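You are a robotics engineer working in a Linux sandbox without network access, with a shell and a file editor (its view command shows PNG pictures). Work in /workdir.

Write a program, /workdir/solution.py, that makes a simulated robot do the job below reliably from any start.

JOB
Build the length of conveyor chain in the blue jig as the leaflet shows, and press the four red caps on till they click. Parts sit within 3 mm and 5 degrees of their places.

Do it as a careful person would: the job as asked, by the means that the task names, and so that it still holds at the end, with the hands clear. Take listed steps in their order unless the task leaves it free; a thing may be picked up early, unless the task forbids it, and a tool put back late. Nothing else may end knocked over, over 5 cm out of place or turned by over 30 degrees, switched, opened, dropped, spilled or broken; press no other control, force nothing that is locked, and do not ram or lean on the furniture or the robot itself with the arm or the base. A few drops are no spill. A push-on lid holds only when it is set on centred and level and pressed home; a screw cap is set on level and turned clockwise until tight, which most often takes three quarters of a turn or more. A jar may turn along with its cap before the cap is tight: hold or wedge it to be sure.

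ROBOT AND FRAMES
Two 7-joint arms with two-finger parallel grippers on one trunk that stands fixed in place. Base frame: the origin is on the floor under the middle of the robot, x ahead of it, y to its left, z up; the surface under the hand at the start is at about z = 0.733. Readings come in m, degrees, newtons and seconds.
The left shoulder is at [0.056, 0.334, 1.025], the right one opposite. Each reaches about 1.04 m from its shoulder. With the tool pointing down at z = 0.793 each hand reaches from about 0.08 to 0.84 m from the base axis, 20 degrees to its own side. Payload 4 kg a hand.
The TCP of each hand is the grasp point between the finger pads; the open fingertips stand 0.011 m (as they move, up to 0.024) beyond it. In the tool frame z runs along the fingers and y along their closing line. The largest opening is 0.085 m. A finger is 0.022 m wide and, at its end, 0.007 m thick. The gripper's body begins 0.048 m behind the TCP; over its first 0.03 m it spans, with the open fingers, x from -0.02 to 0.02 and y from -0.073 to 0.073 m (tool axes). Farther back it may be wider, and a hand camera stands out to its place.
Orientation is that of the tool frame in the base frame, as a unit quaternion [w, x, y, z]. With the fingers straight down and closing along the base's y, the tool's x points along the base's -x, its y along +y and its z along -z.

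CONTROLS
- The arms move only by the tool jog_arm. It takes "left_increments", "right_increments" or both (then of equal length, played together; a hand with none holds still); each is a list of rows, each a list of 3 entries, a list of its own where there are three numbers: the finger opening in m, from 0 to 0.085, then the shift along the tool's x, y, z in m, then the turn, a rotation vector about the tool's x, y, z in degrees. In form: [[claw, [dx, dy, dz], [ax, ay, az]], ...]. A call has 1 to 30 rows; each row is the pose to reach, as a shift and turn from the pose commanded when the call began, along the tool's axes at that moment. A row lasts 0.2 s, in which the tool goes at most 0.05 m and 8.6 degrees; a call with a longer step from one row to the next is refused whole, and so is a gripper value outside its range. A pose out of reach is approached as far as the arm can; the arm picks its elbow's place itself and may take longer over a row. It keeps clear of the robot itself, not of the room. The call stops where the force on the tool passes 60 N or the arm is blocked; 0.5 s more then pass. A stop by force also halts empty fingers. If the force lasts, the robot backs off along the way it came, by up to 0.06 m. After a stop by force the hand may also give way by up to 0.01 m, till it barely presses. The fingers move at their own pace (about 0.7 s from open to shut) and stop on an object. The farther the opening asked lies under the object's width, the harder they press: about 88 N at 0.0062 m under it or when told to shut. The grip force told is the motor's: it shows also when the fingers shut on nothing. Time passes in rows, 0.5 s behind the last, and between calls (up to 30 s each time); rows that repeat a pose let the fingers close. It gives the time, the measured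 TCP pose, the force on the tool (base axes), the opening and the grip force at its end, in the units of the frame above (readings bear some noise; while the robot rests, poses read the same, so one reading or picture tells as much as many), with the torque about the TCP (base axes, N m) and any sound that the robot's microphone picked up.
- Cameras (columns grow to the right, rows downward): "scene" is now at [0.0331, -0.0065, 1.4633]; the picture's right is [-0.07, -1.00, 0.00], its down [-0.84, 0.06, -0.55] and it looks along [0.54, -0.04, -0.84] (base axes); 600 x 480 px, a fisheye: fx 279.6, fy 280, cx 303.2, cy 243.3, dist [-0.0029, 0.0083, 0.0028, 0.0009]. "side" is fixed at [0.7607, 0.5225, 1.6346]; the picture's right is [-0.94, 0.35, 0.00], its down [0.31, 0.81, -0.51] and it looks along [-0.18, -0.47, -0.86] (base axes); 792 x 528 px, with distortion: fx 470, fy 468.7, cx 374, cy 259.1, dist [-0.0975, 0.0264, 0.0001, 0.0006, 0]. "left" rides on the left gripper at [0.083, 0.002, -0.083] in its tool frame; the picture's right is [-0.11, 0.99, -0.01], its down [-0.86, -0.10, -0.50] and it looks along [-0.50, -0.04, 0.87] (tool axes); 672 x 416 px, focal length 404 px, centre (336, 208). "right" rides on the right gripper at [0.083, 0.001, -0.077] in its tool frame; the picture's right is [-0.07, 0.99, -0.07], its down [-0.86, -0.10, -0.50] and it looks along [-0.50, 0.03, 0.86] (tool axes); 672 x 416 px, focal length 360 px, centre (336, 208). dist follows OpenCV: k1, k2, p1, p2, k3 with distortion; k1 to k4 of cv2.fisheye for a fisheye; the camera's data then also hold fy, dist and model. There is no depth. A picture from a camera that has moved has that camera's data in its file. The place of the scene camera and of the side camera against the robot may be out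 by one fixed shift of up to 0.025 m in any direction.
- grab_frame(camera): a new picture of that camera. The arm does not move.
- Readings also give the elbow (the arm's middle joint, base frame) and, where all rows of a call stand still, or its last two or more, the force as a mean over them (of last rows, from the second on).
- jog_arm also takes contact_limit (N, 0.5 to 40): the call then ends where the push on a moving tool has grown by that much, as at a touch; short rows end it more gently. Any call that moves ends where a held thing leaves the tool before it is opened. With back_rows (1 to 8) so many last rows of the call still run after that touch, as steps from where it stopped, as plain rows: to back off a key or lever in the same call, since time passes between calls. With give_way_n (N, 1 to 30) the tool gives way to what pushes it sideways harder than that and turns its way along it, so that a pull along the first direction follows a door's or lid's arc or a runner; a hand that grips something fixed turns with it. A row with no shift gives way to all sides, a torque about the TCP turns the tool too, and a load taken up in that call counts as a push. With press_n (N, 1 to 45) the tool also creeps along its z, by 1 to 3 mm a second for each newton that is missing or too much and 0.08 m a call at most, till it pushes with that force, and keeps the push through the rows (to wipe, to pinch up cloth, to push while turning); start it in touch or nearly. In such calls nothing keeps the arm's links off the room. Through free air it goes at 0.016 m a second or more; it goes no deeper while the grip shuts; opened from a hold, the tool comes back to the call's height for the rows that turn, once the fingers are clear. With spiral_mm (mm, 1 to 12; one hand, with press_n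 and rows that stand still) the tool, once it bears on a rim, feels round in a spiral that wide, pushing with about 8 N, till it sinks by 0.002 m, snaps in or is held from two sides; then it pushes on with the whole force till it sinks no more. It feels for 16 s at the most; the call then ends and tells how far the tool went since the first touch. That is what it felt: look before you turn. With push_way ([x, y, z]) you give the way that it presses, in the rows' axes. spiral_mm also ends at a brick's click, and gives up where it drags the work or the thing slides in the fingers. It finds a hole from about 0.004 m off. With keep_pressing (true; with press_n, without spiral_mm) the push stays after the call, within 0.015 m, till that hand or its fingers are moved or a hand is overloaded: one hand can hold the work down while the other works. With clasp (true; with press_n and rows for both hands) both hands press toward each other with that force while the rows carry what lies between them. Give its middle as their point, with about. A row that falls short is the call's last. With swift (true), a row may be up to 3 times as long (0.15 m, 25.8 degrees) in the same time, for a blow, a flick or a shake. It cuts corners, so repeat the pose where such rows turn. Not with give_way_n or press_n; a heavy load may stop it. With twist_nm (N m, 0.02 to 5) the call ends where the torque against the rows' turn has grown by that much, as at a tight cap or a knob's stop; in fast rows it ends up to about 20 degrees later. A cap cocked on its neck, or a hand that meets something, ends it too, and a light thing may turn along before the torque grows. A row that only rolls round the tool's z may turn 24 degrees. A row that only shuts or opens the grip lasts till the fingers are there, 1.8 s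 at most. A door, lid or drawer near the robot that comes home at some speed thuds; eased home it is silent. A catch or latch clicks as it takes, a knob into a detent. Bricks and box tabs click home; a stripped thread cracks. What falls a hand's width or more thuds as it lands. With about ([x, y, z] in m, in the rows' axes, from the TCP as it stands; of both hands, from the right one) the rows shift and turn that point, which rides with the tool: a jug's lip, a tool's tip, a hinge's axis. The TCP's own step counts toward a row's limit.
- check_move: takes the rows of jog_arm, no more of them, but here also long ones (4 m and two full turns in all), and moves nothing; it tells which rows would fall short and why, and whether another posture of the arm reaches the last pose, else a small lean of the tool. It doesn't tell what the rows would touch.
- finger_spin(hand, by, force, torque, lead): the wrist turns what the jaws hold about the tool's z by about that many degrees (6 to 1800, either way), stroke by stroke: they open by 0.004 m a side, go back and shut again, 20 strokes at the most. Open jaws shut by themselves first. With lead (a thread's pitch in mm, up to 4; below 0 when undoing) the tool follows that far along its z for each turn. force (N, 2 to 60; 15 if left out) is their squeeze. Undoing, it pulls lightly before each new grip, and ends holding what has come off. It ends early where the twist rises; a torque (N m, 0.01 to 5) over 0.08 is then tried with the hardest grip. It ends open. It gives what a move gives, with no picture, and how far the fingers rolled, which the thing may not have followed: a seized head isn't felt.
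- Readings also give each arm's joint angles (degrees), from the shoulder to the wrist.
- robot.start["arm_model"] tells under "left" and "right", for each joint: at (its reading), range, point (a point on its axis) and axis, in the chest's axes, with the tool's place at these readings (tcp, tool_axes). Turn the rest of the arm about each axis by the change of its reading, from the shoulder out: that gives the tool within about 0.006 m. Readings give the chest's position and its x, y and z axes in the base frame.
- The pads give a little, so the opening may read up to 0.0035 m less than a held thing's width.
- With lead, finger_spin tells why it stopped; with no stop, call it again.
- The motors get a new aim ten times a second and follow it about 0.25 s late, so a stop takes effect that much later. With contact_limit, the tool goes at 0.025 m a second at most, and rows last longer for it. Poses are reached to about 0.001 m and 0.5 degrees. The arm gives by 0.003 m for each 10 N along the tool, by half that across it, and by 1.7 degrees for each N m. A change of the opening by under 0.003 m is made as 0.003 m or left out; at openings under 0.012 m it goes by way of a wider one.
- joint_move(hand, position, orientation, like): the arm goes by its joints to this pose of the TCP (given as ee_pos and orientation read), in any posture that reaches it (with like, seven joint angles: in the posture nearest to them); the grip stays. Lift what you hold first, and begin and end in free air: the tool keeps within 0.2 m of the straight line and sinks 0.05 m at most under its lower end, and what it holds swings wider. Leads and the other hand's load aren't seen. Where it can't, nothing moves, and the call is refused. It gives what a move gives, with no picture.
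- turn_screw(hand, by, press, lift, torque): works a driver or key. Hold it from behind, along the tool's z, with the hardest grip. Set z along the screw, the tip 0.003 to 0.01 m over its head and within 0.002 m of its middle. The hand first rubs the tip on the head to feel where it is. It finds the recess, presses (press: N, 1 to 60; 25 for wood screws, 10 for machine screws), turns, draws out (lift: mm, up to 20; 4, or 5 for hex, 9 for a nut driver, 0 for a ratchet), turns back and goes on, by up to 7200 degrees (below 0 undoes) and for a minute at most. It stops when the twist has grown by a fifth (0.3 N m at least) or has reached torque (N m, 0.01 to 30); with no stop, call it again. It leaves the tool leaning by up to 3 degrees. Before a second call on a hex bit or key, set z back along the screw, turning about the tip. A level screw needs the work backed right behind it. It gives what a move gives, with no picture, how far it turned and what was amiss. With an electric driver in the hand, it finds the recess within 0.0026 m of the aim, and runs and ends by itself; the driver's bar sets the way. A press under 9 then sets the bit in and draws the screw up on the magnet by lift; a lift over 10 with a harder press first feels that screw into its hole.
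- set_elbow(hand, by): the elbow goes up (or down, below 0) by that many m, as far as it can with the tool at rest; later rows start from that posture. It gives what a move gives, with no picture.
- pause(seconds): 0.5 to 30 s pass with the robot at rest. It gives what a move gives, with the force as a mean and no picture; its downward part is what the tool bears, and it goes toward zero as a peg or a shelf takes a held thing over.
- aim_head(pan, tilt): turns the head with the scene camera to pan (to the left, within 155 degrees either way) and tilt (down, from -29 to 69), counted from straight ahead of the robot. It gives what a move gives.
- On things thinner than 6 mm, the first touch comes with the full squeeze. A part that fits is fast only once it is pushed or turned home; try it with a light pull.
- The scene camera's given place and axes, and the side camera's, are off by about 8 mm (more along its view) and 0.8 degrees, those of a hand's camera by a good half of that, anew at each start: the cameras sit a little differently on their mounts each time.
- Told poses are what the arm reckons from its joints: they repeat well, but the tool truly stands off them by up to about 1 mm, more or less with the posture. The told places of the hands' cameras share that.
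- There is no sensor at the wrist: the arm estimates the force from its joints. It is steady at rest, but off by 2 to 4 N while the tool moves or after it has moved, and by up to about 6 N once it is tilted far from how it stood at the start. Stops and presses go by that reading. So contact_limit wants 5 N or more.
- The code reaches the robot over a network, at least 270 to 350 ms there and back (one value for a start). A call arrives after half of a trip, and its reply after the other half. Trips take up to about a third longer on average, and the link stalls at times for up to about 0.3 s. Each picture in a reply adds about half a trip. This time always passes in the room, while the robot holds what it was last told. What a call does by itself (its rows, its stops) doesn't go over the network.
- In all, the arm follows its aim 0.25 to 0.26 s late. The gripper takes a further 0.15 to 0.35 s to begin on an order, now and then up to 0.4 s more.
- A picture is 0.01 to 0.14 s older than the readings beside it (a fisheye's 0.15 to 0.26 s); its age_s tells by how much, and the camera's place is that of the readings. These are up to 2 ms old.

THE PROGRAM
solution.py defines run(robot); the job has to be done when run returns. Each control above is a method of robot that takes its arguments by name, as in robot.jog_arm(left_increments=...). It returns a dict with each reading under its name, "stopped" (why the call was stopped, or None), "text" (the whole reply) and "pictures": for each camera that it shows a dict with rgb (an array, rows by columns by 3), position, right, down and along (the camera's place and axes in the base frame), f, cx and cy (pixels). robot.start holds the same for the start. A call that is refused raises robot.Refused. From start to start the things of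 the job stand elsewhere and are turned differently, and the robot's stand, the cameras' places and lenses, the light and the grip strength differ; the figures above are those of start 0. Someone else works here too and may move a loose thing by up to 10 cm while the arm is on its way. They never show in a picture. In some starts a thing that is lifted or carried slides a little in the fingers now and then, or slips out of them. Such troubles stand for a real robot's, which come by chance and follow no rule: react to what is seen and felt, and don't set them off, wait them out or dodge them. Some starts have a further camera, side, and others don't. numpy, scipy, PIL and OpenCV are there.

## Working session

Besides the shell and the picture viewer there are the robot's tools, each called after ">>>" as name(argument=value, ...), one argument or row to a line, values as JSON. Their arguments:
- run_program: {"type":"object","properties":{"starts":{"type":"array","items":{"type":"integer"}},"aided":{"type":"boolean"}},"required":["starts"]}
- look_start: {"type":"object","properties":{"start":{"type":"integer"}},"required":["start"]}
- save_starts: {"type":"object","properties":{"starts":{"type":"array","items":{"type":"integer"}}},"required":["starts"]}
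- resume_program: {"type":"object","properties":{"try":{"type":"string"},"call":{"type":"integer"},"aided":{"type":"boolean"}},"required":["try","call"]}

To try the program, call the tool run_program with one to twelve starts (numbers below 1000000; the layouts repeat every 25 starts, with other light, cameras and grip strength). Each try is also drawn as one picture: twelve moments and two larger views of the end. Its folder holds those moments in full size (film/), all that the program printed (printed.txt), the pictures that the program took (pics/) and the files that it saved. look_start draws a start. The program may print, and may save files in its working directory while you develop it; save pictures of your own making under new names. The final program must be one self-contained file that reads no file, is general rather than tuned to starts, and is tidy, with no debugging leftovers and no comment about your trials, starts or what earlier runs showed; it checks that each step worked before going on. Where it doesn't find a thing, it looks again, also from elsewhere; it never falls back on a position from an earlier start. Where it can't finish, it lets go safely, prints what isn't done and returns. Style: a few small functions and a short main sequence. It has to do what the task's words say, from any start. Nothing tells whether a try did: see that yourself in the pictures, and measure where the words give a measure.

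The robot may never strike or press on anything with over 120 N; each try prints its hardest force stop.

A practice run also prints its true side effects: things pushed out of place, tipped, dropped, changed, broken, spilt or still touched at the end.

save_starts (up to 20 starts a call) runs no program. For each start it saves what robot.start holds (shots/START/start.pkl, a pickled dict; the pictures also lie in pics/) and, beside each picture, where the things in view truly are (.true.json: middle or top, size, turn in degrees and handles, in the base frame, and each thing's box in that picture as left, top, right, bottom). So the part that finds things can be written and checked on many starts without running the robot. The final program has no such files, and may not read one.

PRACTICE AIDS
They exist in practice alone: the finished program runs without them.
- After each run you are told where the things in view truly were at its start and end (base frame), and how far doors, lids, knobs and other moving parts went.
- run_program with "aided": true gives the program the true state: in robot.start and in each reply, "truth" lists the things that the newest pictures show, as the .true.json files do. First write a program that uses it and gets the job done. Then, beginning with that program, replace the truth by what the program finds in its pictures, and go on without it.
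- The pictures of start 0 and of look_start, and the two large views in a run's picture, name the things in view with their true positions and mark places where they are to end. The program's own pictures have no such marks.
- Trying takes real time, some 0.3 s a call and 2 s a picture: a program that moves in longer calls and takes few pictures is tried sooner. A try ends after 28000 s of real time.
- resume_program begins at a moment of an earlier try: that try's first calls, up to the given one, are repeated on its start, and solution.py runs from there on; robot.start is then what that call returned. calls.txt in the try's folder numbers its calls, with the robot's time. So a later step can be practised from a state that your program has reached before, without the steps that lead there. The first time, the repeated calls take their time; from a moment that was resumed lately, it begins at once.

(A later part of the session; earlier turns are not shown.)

View /workdir/v/scenes1.png

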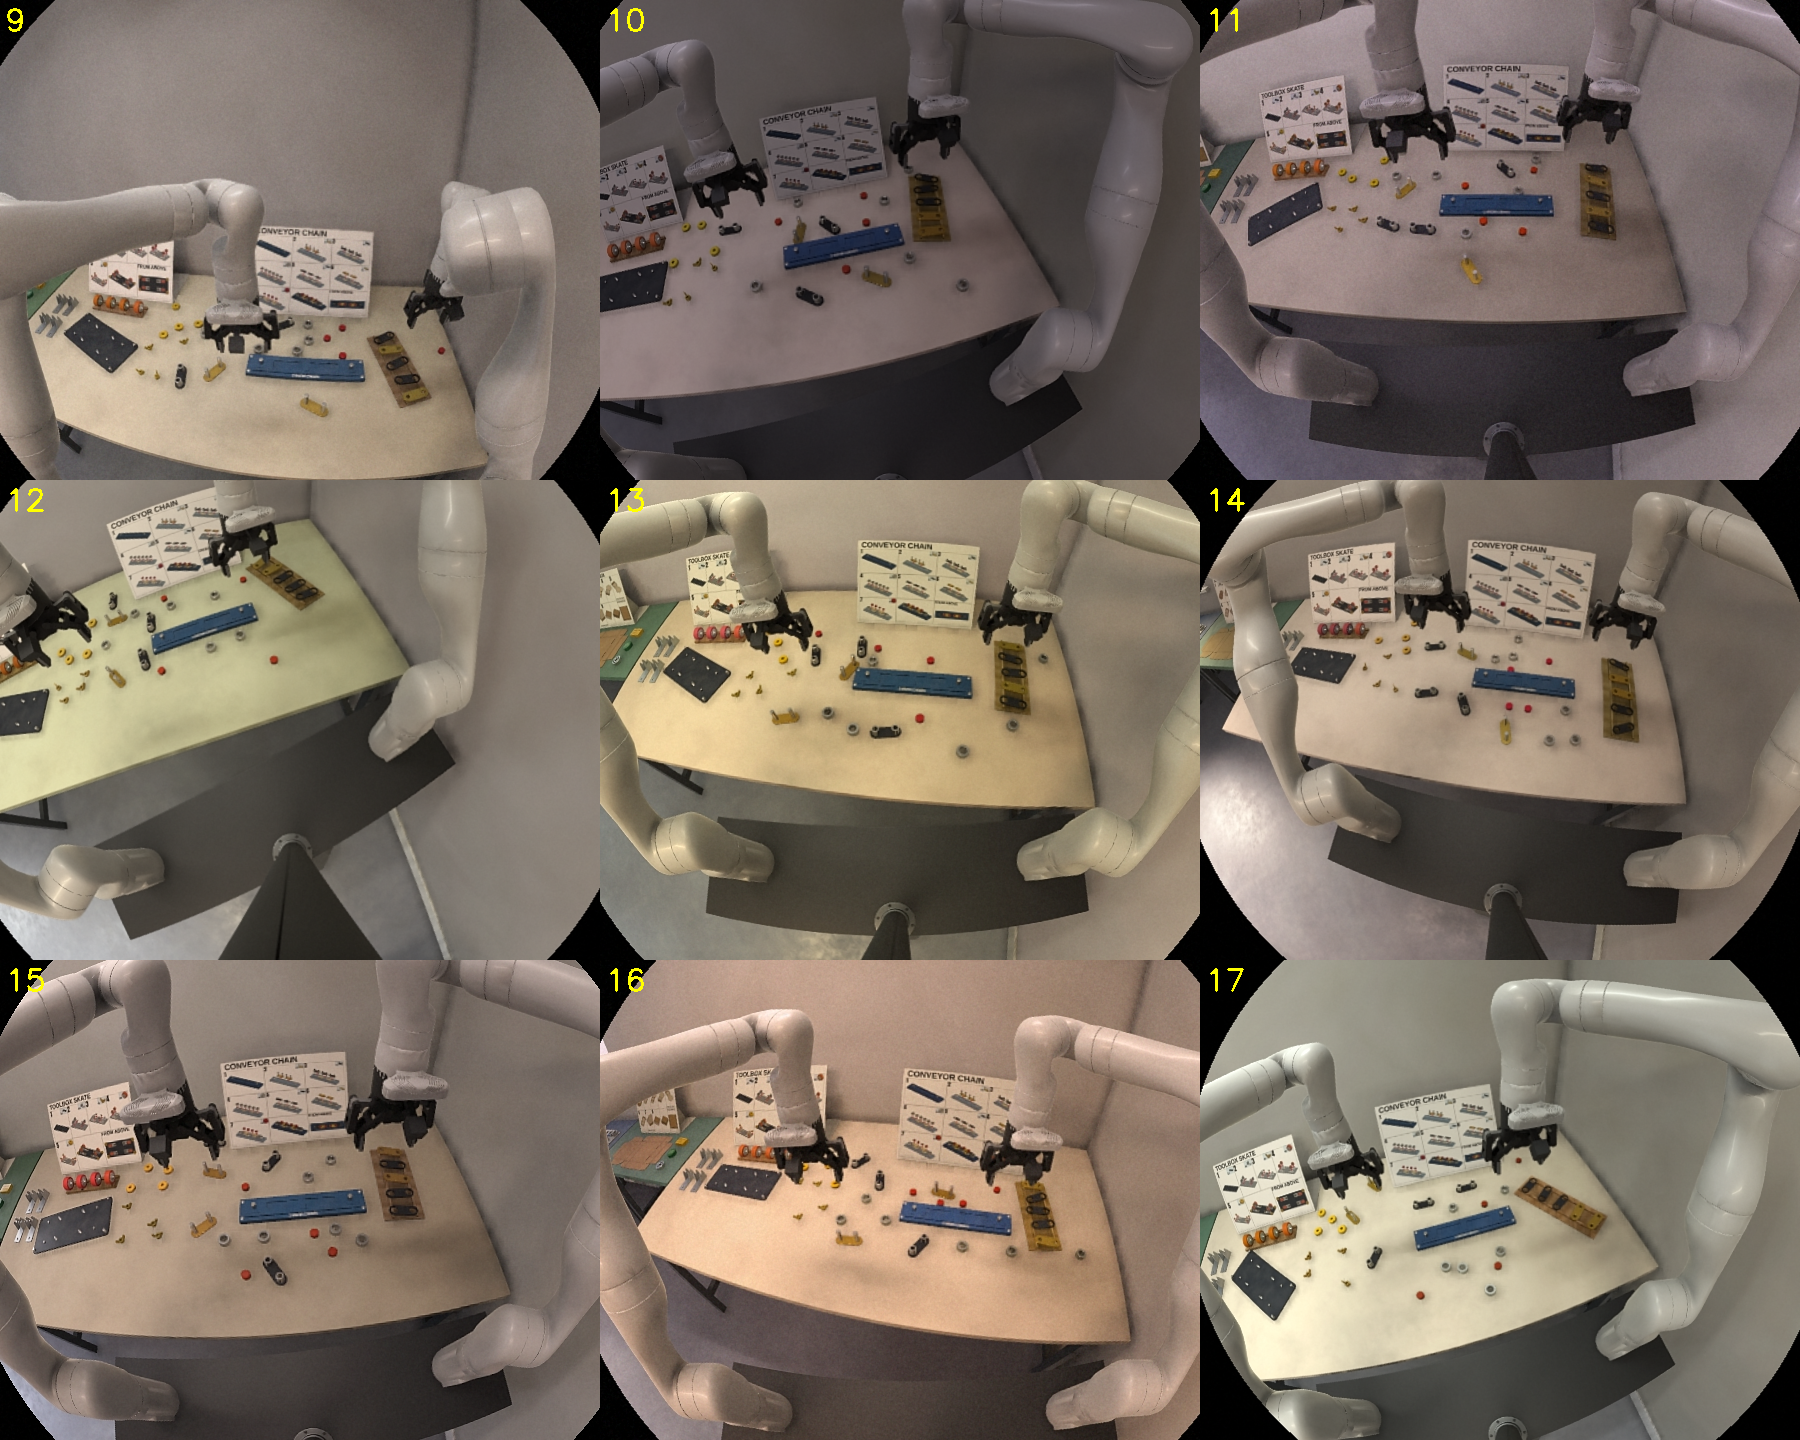

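```bash
cd /workdir; cat > base_explore.py <<'E'
import numpy as np, pickle, cv2
from scipy.spatial.transform import Rotation as Rot
def down(yaw=0., pitch=0.):
    return Rot.from_euler('z',yaw,degrees=True)*Rot.from_euler('y',180+pitch,degrees=True)
class Arm:
    def __init__(s,robot,side):
        s.r=robot;s.side=side;s.take(robot.start);s.cp=s.p.copy();s.cR=s.R;s.gap=0.085
    def take(s,o):
        s.o=o;s.p=np.array(o[s.side+'_ee_pos']);w,x,y,z=o[s.side+'_orientation'];s.R=Rot.from_quat([x,y,z,w]);s.F=np.array(o[s.side+'_ft_force']);return o
    def go(s,p=None,R=None,gap=None,step=0.045,hold=0,**kw):
        p=s.cp if p is None else np.array(p,float);R=s.cR if R is None else R
        if gap is not None:s.gap=gap
        while True:
            d=s.cR.inv().apply(p-s.cp);rv=(s.cR.inv()*R).as_rotvec(degrees=True)
            n=max(1,int(np.ceil(max(np.linalg.norm(d)/step,np.linalg.norm(rv)/8.))))
            m=min(n,30-hold)
            rows=[[s.gap,list(d*(i+1)/n),list(rv*(i+1)/n)] for i in range(m)]
            rows+=[rows[-1]]*hold
            o=s.take(s.r.jog_arm(**{s.side+'_increments':rows},**kw))
            s.cp=s.cp+s.cR.apply(d*m/n);s.cR=s.cR*Rot.from_rotvec(rv*m/n,degrees=True)
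            if o['stopped']:
                print('STOP',o['text']);s.cp=s.p.copy();s.cR=s.R;break
            if m==n:break
        print(s.side,'t',o['clock'],'err',np.round((s.p-p)*1000,1),np.round((s.R*R.inv()).as_rotvec(degrees=True),2),'F',s.F,'gap',o[s.side+'_finger_gap'],o[s.side+'_joint angles'])
        return o
    def pic(s):
        o=s.r.grab_frame(camera=s.side);return o['pictures'][s.side]
    def look(s,target,dist,yaw=0,pitch=0):
        R=down(yaw,pitch);al=R.apply([-.5,0,.866]);c=np.array(target)-al*dist
        s.go(c-R.apply([.083,0,-.08]),R);return s.pic()
E
cat base_explore.py > solution.py; cat >> solution.py <<'E'
def run(robot):
    L=Arm(robot,'left');R=Arm(robot,'right')
    print(robot.start.get('truth'))
    R.go([.45,-.4,1.05])
    L.look([.85,.06,.86],.36,0,-25)
    print(L.o['text'],L.o.keys())
    L.look([.85,.17,.86],.28,0,-25)
    L.look([.85,-.05,.86],.28,0,-25)
    L.look([.83,.06,.78],.28,0,-15)
    L.look([.58,.03,.74],.32,0,30)
    print(robot.grab_frame(camera='left').get('truth'))
    L.look([.58,.1,.74],.2,0,0)
    L.look([.484,.171,.74],.19,0,0)
    L.look([.621,.264,.74],.18,0,0)
    o=robot.grab_frame(camera='left');print(o.get('truth'),o['text'])
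    L.look([.678,.18,.74],.18,0,0)
    L.go([.45,.4,1.05])
    R.look([.65,-.28,.75],.3,0,30)
    R.look([.62,-.28,.75],.19,0,0)
    R.look([.62,-.28,.75],.19,60,0)
E
```

```text
(no output)
```

>>> run_program(
  starts=[0],
  aided=true,
)

```text
start 0: the program ran to its end; ended at 40 s after 28 calls; force stops 0; side effects: none; picture: runs/004_start0/film.png
truly, at the start (base frame, m): pin link middle [0.659, 0.066, 0.755], turned -178.0 degrees; pin link middle [0.484, 0.171, 0.755], turned -118.0 degrees; bush link middle [0.42, 0.002, 0.745], turned -77.0 degrees; bush link middle [0.621, 0.264, 0.745], turned 86.0 degrees; bush link middle [0.721, 0.412, 0.745], turned 120.0 degrees; chain roller middle [0.432, 0.317, 0.741], turned 61.0 degrees; chain roller middle [0.719, 0.012, 0.741], turned 110.0 degrees; chain roller middle [0.636, 0.012, 0.741], turned 17.0 degrees; chain roller middle [0.504, -0.108, 0.741], turned 62.0 degrees; chain roller middle [0.678, 0.158, 0.741], turned -160.0 degrees; chain roller middle [0.406, -0.152, 0.741], turned 20.0 degrees; inner plate middle [0.544, -0.278, 0.752], turned -68.0 degrees; inner plate middle [0.599, -0.279, 0.752], turned 81.0 degrees; inner plate middle [0.714, -0.281, 0.752], turned 107.0 degrees; outer plate middle [0.649, -0.283, 0.752], turned -92.0 degrees; outer plate middle [0.765, -0.284, 0.752], turned -84.0 degrees
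truly, at the end (base frame, m): pin link middle [0.659, 0.066, 0.755], turned -178.0 degrees; pin link middle [0.484, 0.171, 0.755], turned -118.0 degrees; bush link middle [0.42, 0.002, 0.745], turned -77.0 degrees; bush link middle [0.632, 0.294, 0.745], turned 104.0 degrees; bush link middle [0.721, 0.412, 0.745], turned 120.0 degrees; chain roller middle [0.432, 0.317, 0.741], turned 61.0 degrees; chain roller middle [0.719, 0.012, 0.741], turned 110.0 degrees; chain roller middle [0.636, 0.012, 0.741], turned 17.0 degrees; chain roller middle [0.504, -0.108, 0.741], turned 62.0 degrees; chain roller middle [0.678, 0.158, 0.741], turned -160.0 degrees; chain roller middle [0.406, -0.152, 0.741], turned 20.0 degrees; inner plate middle [0.544, -0.278, 0.752], turned -68.0 degrees; inner plate middle [0.599, -0.279, 0.752], turned 81.0 degrees; inner plate middle [0.714, -0.281, 0.752], turned 107.0 degrees; outer plate middle [0.649, -0.283, 0.752], turned -92.0 degrees; outer plate middle [0.765, -0.284, 0.752], turned -84.0 degrees
.031, 0.031, 0.015], 'yaw': 20.0, 'tilt': 0, 'foot_top_z': [0.733, 0.748]}, {'name': 'inner plate', 'centre': [0.544, -0.278, 0.752], 'size': [0.077, 0.029, 0.005], 'yaw': -68.0, 'tilt': 0, 'foot_top_z': [0.749, 0.754]}, {'name': 'inner plate', 'centre': [0.599, -0.279, 0.752], 'size': [0.077, 0.029, 0.005], 'yaw': 81.0, 'tilt': 0, 'foot_top_z': [0.749, 0.754]}, {'name': 'inner plate', 'centre': [0.714, -0.281, 0.752], 'size': [0.077, 0.029, 0.005], 'yaw': 107.0, 'tilt': 0, 'foot_top_z': [0.749, 0.754]}, {'name': 'outer plate', 'centre': [0.649, -0.283, 0.752], 'size': [0.077, 0.029, 0.005], 'yaw': -92.0, 'tilt': 0, 'foot_top_z': [0.749, 0.754]}, {'name': 'outer plate', 'centre': [0.765, -0.284, 0.752], 'size': [0.077, 0.029, 0.005], 'yaw':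 -84.0, 'tilt': 0, 'foot_top_z': [0.749, 0.754]}] taken
left t 26.7 err [120.5  16.6  23.3] [ -0.   -25.77   0.12] F [-1.   0.6 -0.1] gap 0.0853 [-7.6, 62.9, -48.7, 64.9, 65.8, 51.4, 130.9]
left t 29.9 err [ 41.1  17.5 -97.4] [ -0.   -25.88   0.12] F [-3.1 -1.4 -1.8] gap 0.0853 [-72.8, 29.7, -77.5, 119.9, 51.8, 35.3, 145.0]
right t 34.2 err [-57.3 -29.7  26.5] [ 0.17 -7.63  0.19] F [-0.8  0.3  0.2] gap 0.0853 [-0.7, 62.1, -12.7, 23.4, 9.3, 117.4, 175.3]
right t 36.9 err [-43.1 -29.5  18.1] [ 0.11 -7.57 -0.11] F [ 0.2  0.3 -0.5] gap 0.0853 [-20.8, 39.7, -36.5, 98.2, 33.7, 45.2, 149.1]
STOP clock: 39.8
left_ee_pos: [0.4911, 0.4175, 0.9535]
left_orientation: [0.224, -0.001, 0.975, 0.0]
left_ft_force: [-2.6, -1.3, -2.9]
left_ft_torque: [0.09, -0.39, 0.08]
left_finger_gap: 0.0853
left_grasp_force: 0.0
left_joint angles: [-72.9, 29.7, -77.7, 119.8, 51.6, 35.6, 145.2]
left_elbow: [0.11, 0.5269, 1.393]
right_ee_pos: [0.5677, -0.3119, 0.8537]
right_orientation: [0.065, -0.211, 0.975, -0.013]
right_ft_force: [-1.1, 0.2, 0.1]
right_ft_torque: [-0.21, -0.08, 0.17]
right_finger_gap: 0.0853
right_grasp_force: 0.1
right_joint angles: [-24.4, 41.8, -42.5, 97.4, 38.8, 47.8, 170.0]
right_elbow: [0.3101, -0.451, 1.341]
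right joints allow a turn about the tool's z of: [360.0, -20.0]
the right upper arm leant on something, up to 21 N
chest position: [-0.0001, 0.0001, 1.0248]
chest axes: [[1.0, 0.0, 0.0], [0.0, 1.0, 0.0], [0.0, 0.0, 1.0]]
head pan, tilt: [-4.2, 56.9]
stops so far: 1
stopped in row 5 (right hand): the arm was blocked (upper arm on something outside); the commanded pose is now the measured one
right t 39.8 err [-46.3 -21.5  19.2] [  2.48  -7.32 -35.52] F [-1.1  0.2  0.1] gap 0.0853 [-24.4, 41.8, -42.5, 97.4, 38.8, 47.8, 170.0]
```

```bash
cd /workdir; cut -c1-400 runs/004_start0/printed.txt; ls runs/004_start0 runs/004_start0/pics runs/004_start0/film; cat runs/004_start0/calls.txt | cut -c1-200
```

```text
[{'name': 'pin link', 'centre': [0.659, 0.066, 0.755], 'size': [0.077, 0.029, 0.044], 'yaw': -178.0, 'tilt': 0, 'foot_top_z': [0.733, 0.777]}, {'name': 'pin link', 'centre': [0.484, 0.171, 0.755], 'size': [0.077, 0.029, 0.044], 'yaw': -118.0, 'tilt': 0, 'foot_top_z': [0.733, 0.777]}, {'name': 'bush link', 'centre': [0.42, 0.002, 0.745], 'size': [0.077, 0.029, 0.025], 'yaw': -77.0, 'tilt': 0, 'foot
right t 2.5 err [0.4 0.5 0.1] [0. 0. 0.] F [-0.4  0.7 -0.7] gap 0.0853 [-47.1, 18.9, -50.3, 90.3, 14.8, 77.7, 175.2]
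left t 5.0 err [ 0.2 -0.7 -0.7] [-0.02  0.29  0.11] F [-1.3  0.8 -1.3] gap 0.0853 [4.6, 44.9, -56.0, 65.5, 56.7, 72.2, 122.3]
clock: 5.0
left_ee_pos: [0.6643, 0.0593, 1.0284]
left_orientation: [0.214, -0.001, 0.977, 0.0]
left_ft_force: [-1.3, 0.8, -1.3]
left_ft_torque: [-0.08, -0.1, -0.19]
left_finger_gap: 0.0853
left_grasp_force: 0.2
left_joint angles: [4.6, 44.9, -56.0, 65.5, 56.7, 72.2, 122.3]
left_elbow: [0.353, 0.3149, 1.326]
right_ee_pos: [0.4505, -0.3993, 1.0502]
right_orientation: [0.001, 0.0, 1.0, 0.0]
right_ft_force: [-1.0, 0.3, -0.1]
right_ft_torque: [0.02, 0.06, 0.16]
right_finger_gap: 0.0853
right_grasp_force: 0.1
right_joint angles: [-47.1, 18.9, -50.3, 90.3, 14.8, 77.7, 175.2]
right_elbow: [0.1439, -0.4321, 1.4239]
left joints allow a turn about the tool's z of: [60.0, -360.0]
chest position: [-0.0001, 0.0001, 1.0248]
chest axes: [[1.0, 0.0, 0.0], [0.0, 1.0, 0.0], [0.0, 0.0, 1.0]]
head pan, tilt: [-4.2, 56.9] dict_keys(['stopped', 'text', 'clock', 'left_ee_pos', 'left_orientation', 'left_ft_force', 'left_ft_torque', 'left_finger_gap', 'left_grasp_force', 'left_joint angles', 'left_elbow', 'right_ee_pos', 'right_orientation', 'right_ft_force', 'right_ft_torque', 'right_finger_gap', 'right_grasp_force', 'right_joint angles', 'right_elbow', "left joints allow a turn about the 
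left t 7.8 err [ 0.4 -1.   0.1] [-0.14  0.04  0.09] F [-2.8  0.9 -1.5] gap 0.0853 [-8.3, 49.7, -56.7, 66.9, 58.3, 64.6, 132.1]
left t 10.8 err [1.7 1.9 1.5] [-0.14  0.04  0.09] F [-0.2 -0.9 -0.9] gap 0.0853 [23.5, 61.1, -50.4, 33.7, 61.5, 78.8, 130.0]
left t 13.5 err [-0.3 -1.2 -0.1] [ 0.13 -0.06 -0.1 ] F [-1.  -1.3 -1.1] gap 0.0853 [9.6, 62.0, -52.5, 43.8, 55.0, 77.2, 135.8]
left t 16.7 err [ 68.3  16.6 -15.8] [ -0.03 -26.22  -0.11] F [-0.7 -0.9 -0.1] gap 0.0853 [21.9, 71.9, -52.2, 6.4, 48.9, 107.6, 152.6]
[{'name': 'pin link', 'centre': [0.659, 0.066, 0.755], 'size': [0.077, 0.029, 0.044], 'yaw': -178.0, 'tilt': 0, 'foot_top_z': [0.733, 0.777]}, {'name': 'pin link', 'centre': [0.484, 0.171, 0.755], 'size': [0.077, 0.029, 0.044], 'yaw': -118.0, 'tilt': 0, 'foot_top_z': [0.733, 0.777]}, {'name': 'bush link', 'centre': [0.42, 0.002, 0.745], 'size': [0.077, 0.029, 0.025], 'yaw': -77.0, 'tilt': 0, 'foot
left t 20.3 err [123.8  17.  -25.2] [ -0.12 -25.88   0.12] F [-2.4  0.7 -0.6] gap 0.0853 [-0.8, 57.3, -45.1, 85.6, 76.1, 46.0, 103.4]
left t 22.2 err [138.1  16.4 -59.9] [  0.12 -26.35  -0.12] F [ 1.  -2.2  4.2] gap 0.0855 [-5.4, 52.3, -37.6, 107.7, 95.7, 34.7, 79.7]
left t 24.3 err [126.6  17.3  -2.4] [ -0.12 -25.65   0.12] F [-1.5 -1.2 -0.1] gap 0.0853 [-19.5, 58.9, -47.9, 82.3, 70.8, 41.8, 126.2]
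[{'name': 'pin link', 'centre': [0.659, 0.066, 0.755], 'size': [0.077, 0.029, 0.044], 'yaw': -178.0, 'tilt': 0, 'foot_top_z': [0.733, 0.777]}, {'name': 'pin link', 'centre': [0.484, 0.171, 0.755], 'size': [0.077, 0.029, 0.044], 'yaw': -118.0, 'tilt': 0, 'foot_top_z': [0.733, 0.777]}, {'name': 'bush link', 'centre': [0.42, 0.002, 0.745], 'size': [0.077, 0.029, 0.025], 'yaw': -77.0, 'tilt': 0, 'foot
left t 26.7 err [120.5  16.6  23.3] [ -0.   -25.77   0.12] F [-1.   0.6 -0.1] gap 0.0853 [-7.6, 62.9, -48.7, 64.9, 65.8, 51.4, 130.9]
left t 29.9 err [ 41.1  17.5 -97.4] [ -0.   -25.88   0.12] F [-3.1 -1.4 -1.8] gap 0.0853 [-72.8, 29.7, -77.5, 119.9, 51.8, 35.3, 145.0]
right t 34.2 err [-57.3 -29.7  26.5] [ 0.17 -7.63  0.19] F [-0.8  0.3  0.2] gap 0.0853 [-0.7, 62.1, -12.7, 23.4, 9.3, 117.4, 175.3]
right t 36.9 err [-43.1 -29.5  18.1] [ 0.11 -7.57 -0.11] F [ 0.2  0.3 -0.5] gap 0.0853 [-20.8, 39.7, -36.5, 98.2, 33.7, 45.2, 149.1]
STOP clock: 39.8
left_ee_pos: [0.4911, 0.4175, 0.9535]
left_orientation: [0.224, -0.001, 0.975, 0.0]
left_ft_force: [-2.6, -1.3, -2.9]
left_ft_torque: [0.09, -0.39, 0.08]
left_finger_gap: 0.0853
left_grasp_force: 0.0
left_joint angles: [-72.9, 29.7, -77.7, 119.8, 51.6, 35.6, 145.2]
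left_elbow: [0.11, 0.5269, 1.393]
right_ee_pos: [0.5677, -0.3119, 0.8537]
right_orientation: [0.065, -0.211, 0.975, -0.013]
right_ft_force: [-1.1, 0.2, 0.1]
right_ft_torque: [-0.21, -0.08, 0.17]
right_finger_gap: 0.0853
right_grasp_force: 0.1
right_joint angles: [-24.4, 41.8, -42.5, 97.4, 38.8, 47.8, 170.0]
right_elbow: [0.3101, -0.451, 1.341]
right joints allow a turn about the tool's z of: [360.0, -20.0]
the right upper arm leant on something, up to 21 N
chest position: [-0.0001, 0.0001, 1.0248]
chest axes: [[1.0, 0.0, 0.0], [0.0, 1.0, 0.0], [0.0, 0.0, 1.0]]
head pan, tilt: [-4.2, 56.9]
stops so far: 1
stopped in row 5 (right hand): the arm was blocked (upper arm on something outside); the commanded pose is now the measured one
right t 39.8 err [-46.3 -21.5  19.2] [  2.48  -7.32 -35.52] F [-1.1  0.2  0.1] gap 0.0853 [-24.4, 41.8, -42.5, 97.4, 38.8, 47.8, 170.0]
runs/004_start0:
calls.txt
film
film.png
pics
printed.txt
solution.py

runs/004_start0/film:
00_0s.png
01_5s.png
02_5s.png
03_11s.png
04_17s.png
05_17s.png
06_22s.png
07_22s.png
08_30s.png
09_37s.png
10_37s.png
11_40s.png

runs/004_start0/pics:
000_left.json
000_left.png
000_right.json
000_right.png
000_scene.json
000_scene.png
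000_side.json
000_side.png
003_left.json
003_left.png
006_left.json
006_left.png
009_left.json
009_left.png
011_left.json
011_left.png
014_left.json
014_left.png
015_left.json
015_left.png
017_left.json
017_left.png
020_left.json
020_left.png
022_left.json
022_left.png
023_left.json
023_left.png
025_left.json
025_left.png
029_right.json
029_right.png
032_right.json
032_right.png
034_right.json
034_right.png
1 2.5 s jog_arm
2 5.0 s jog_arm
3 5.2 s grab_frame
4 7.8 s jog_arm
5 8.1 s grab_frame
6 10.8 s jog_arm
7 11.1 s grab_frame
8 13.5 s jog_arm
9 13.8 s grab_frame
10 16.7 s jog_arm
11 17.0 s grab_frame
12 17.4 s grab_frame
13 20.3 s jog_arm
14 20.6 s grab_frame
15 22.2 s jog_arm
16 22.4 s grab_frame
17 24.3 s jog_arm
18 24.6 s grab_frame
19 25.0 s grab_frame
20 26.7 s jog_arm
21 27.0 s grab_frame
22 29.9 s jog_arm
23 34.2 s jog_arm
24 34.5 s grab_frame
25 36.9 s jog_arm
26 37.2 s grab_frame
27 39.8 s jog_arm
28 40.1 s grab_frame
```

View /workdir/runs/004_start0/film.png

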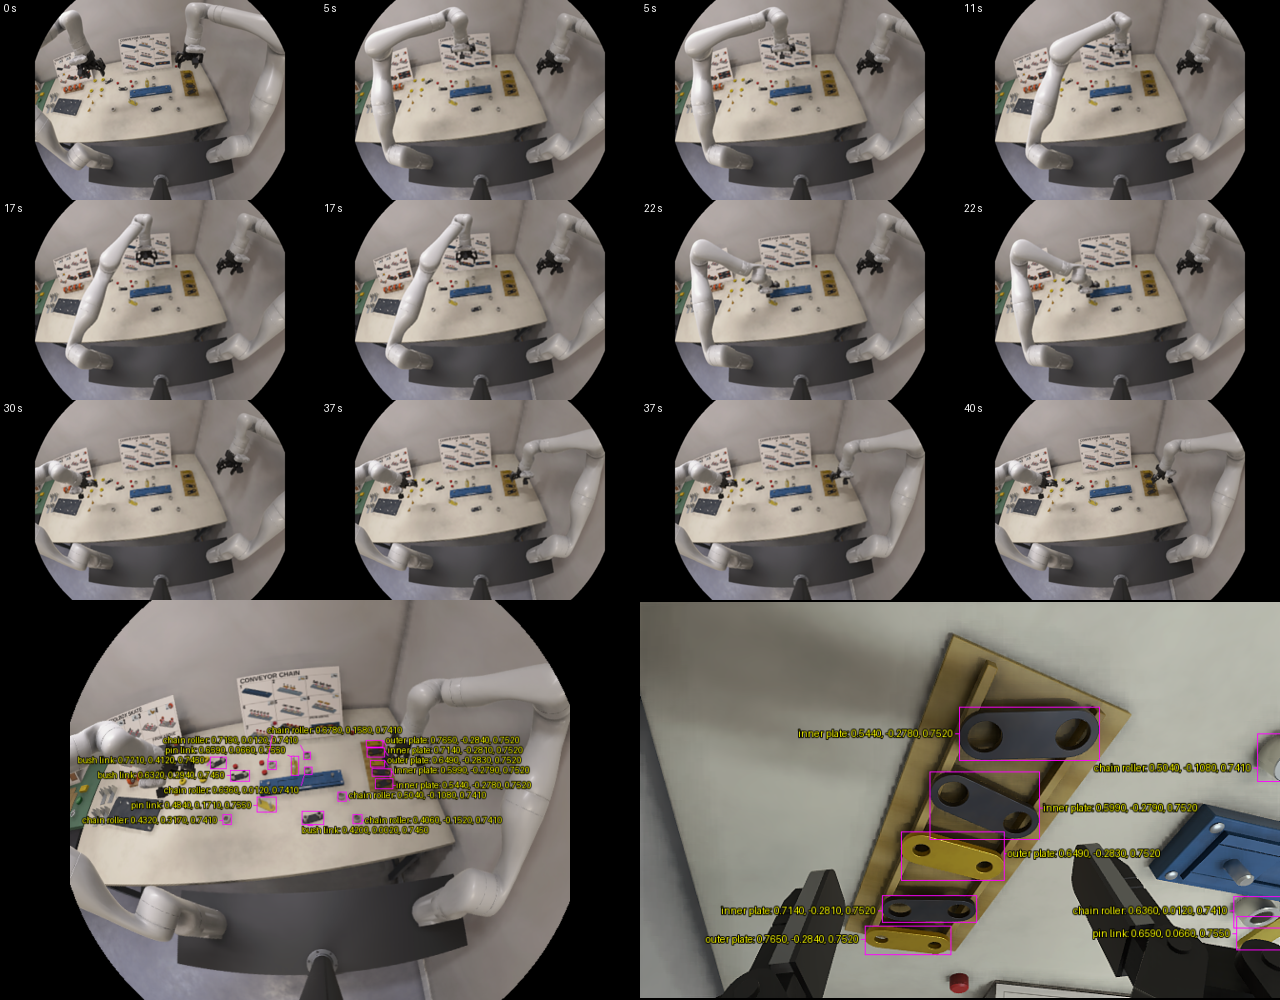

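```bash
cd /workdir; cat > mont.py <<'E'
import sys,cv2,numpy as np
# usage: mont.py out cols scale rot files...
out,cols,sc,rot=sys.argv[1],int(sys.argv[2]),float(sys.argv[3]),int(sys.argv[4])
ims=[]
for f in sys.argv[5:]:
    im=cv2.imread(f)
    if rot: im=im[::-1,::-1].copy()
    im=cv2.resize(im,None,fx=sc,fy=sc,interpolation=cv2.INTER_CUBIC if sc>1 else cv2.INTER_AREA)
    cv2.putText(im,'/'.join(f.split('/')[-3:]).replace('pics/','')[:-4],(3,14),0,.45,(255,0,255),1)
    ims.append(im)
H=max(i.shape[0] for i in ims);W=max(i.shape[1] for i in ims)
ims=[cv2.copyMakeBorder(i,0,H-i.shape[0],0,W-i.shape[1],0) for i in ims]
while len(ims)%cols: ims.append(ims[0]*0)
cv2.imwrite(out,np.vstack([np.hstack(ims[i:i+cols]) for i in range(0,len(ims),cols)]))
E
P=runs/004_start0/pics; python3 mont.py v/a.png 2 1.5 1 $P/003_left.png $P/006_left.png $P/009_left.png $P/011_left.png;  python3 mont.py v/b.png 2 1.4 1 $P/017_left.png $P/020_left.png $P/022_left.png $P/025_left.png $P/029_right.png $P/032_right.png
```

```text
(no output)
```

View /workdir/v/a.png

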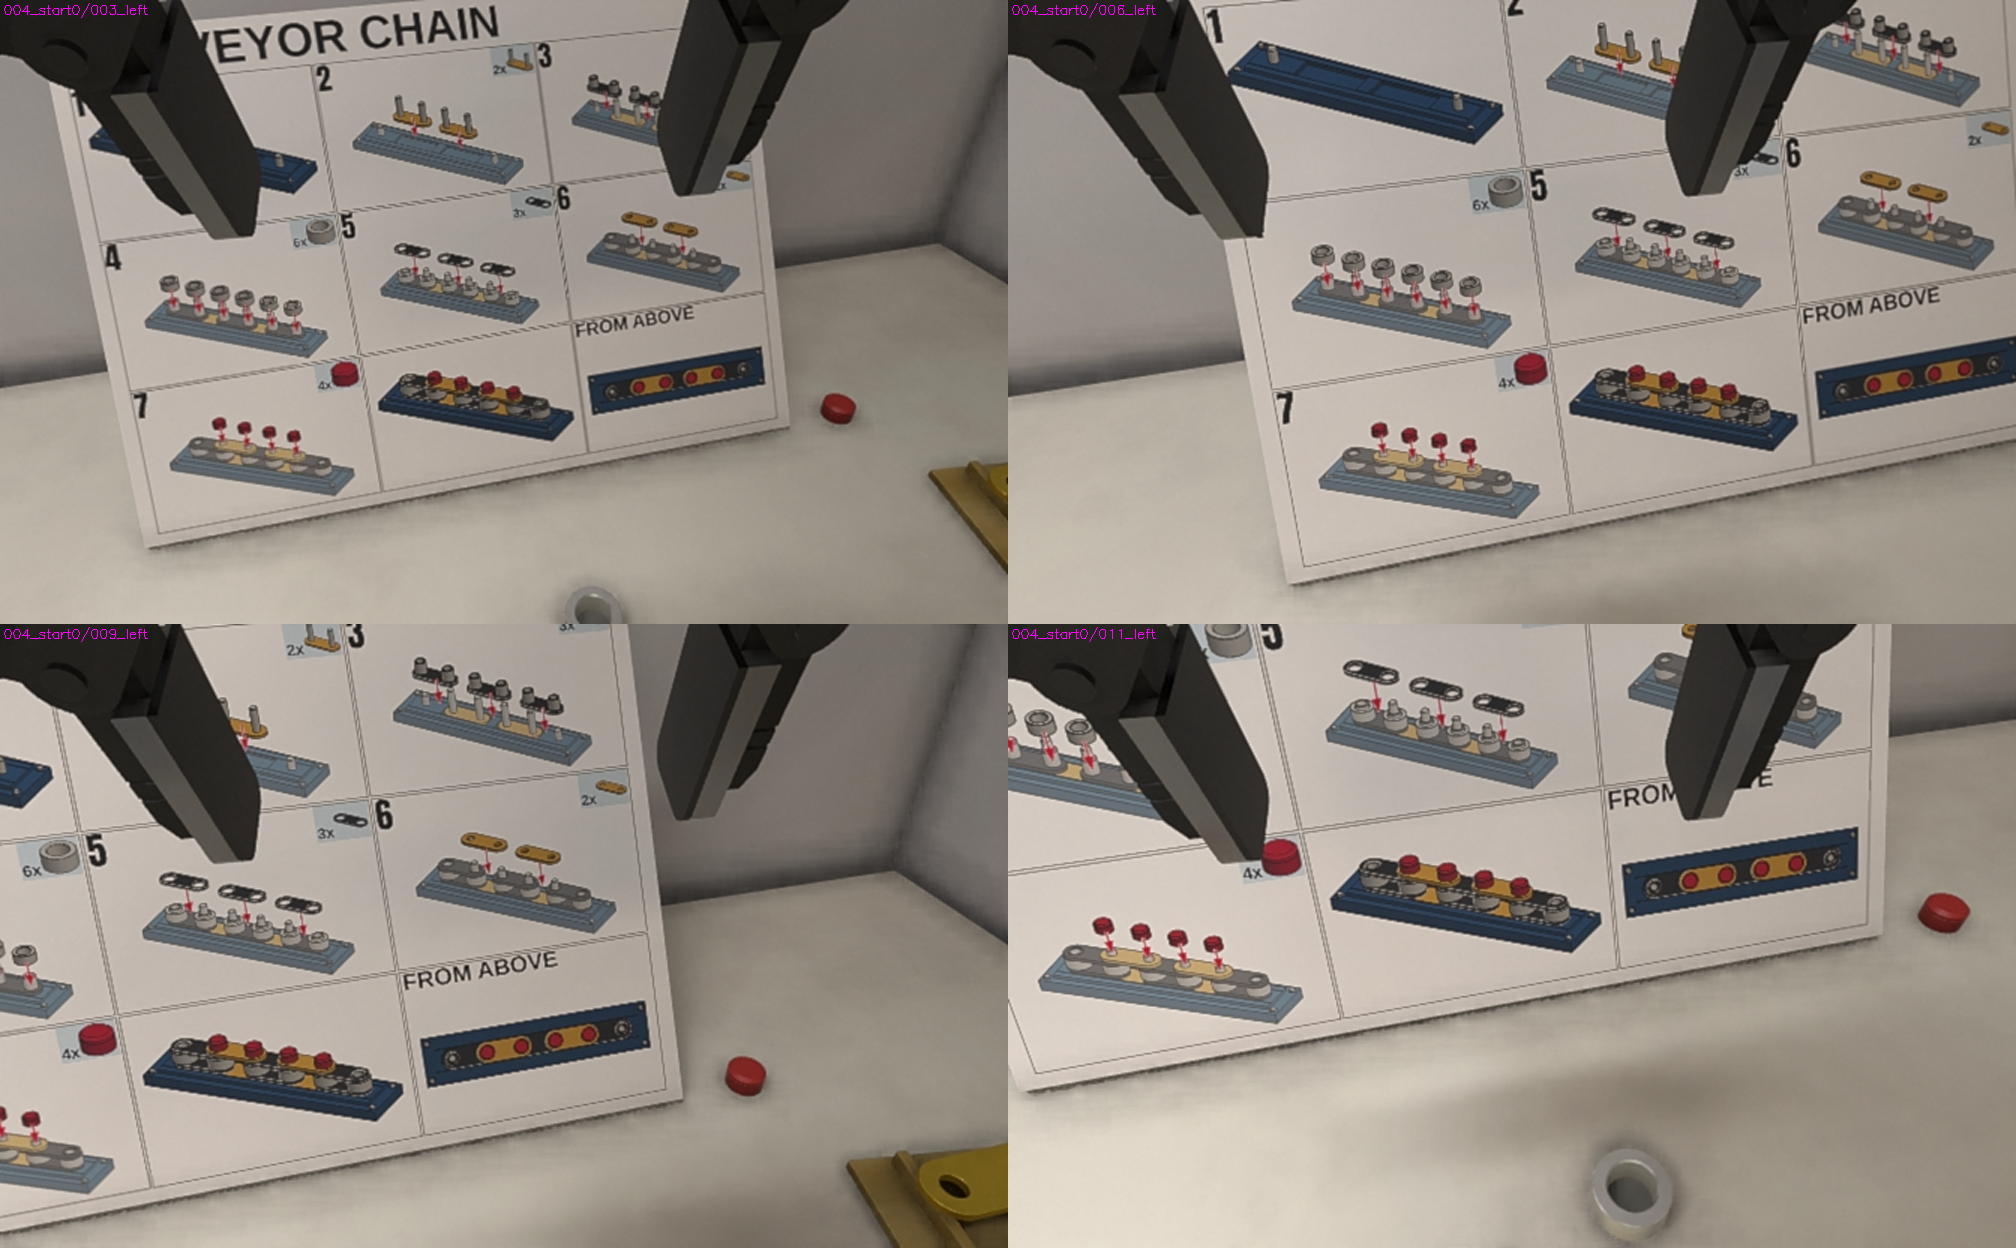

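View /workdir/v/b.png

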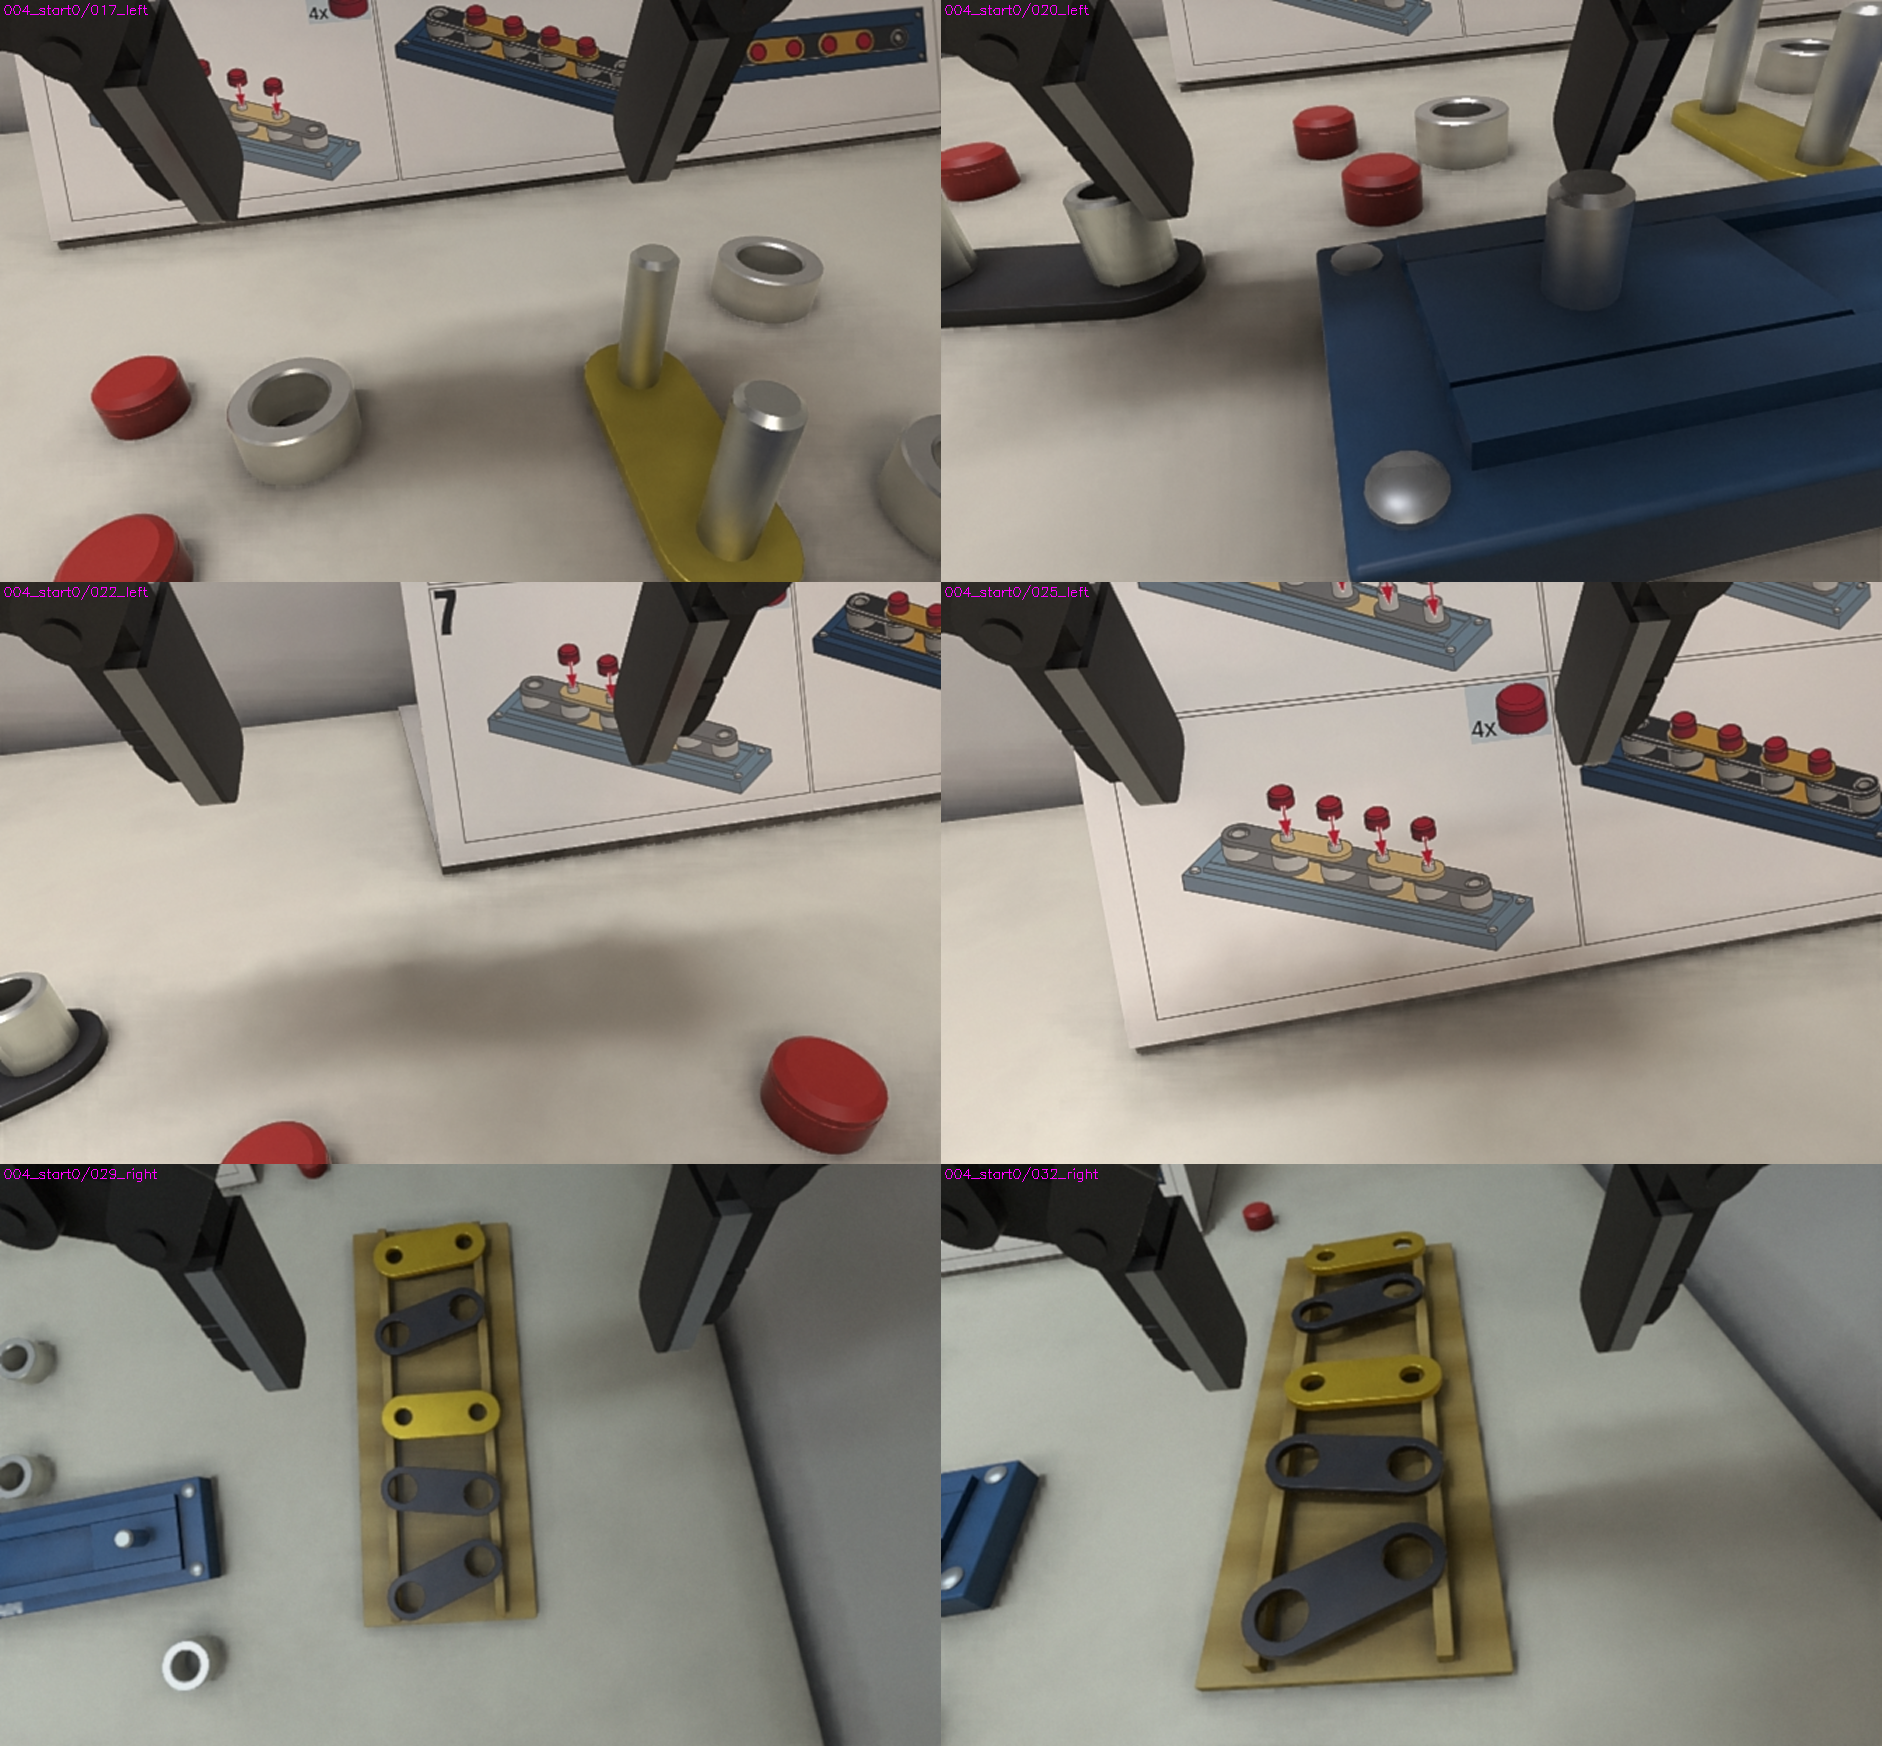

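>>> save_starts(
  starts=[25,26,1009],
)

```text
shots/25: start.pkl, pics/000_scene.true.json, pics/000_right.true.json, pics/000_left.true.json, pics/000_side.true.json
shots/26: start.pkl, pics/000_scene.true.json, pics/000_right.true.json, pics/000_left.true.json, pics/000_side.true.json
shots/1009: start.pkl, pics/000_scene.true.json, pics/000_right.true.json, pics/000_left.true.json, pics/000_side.true.json
```

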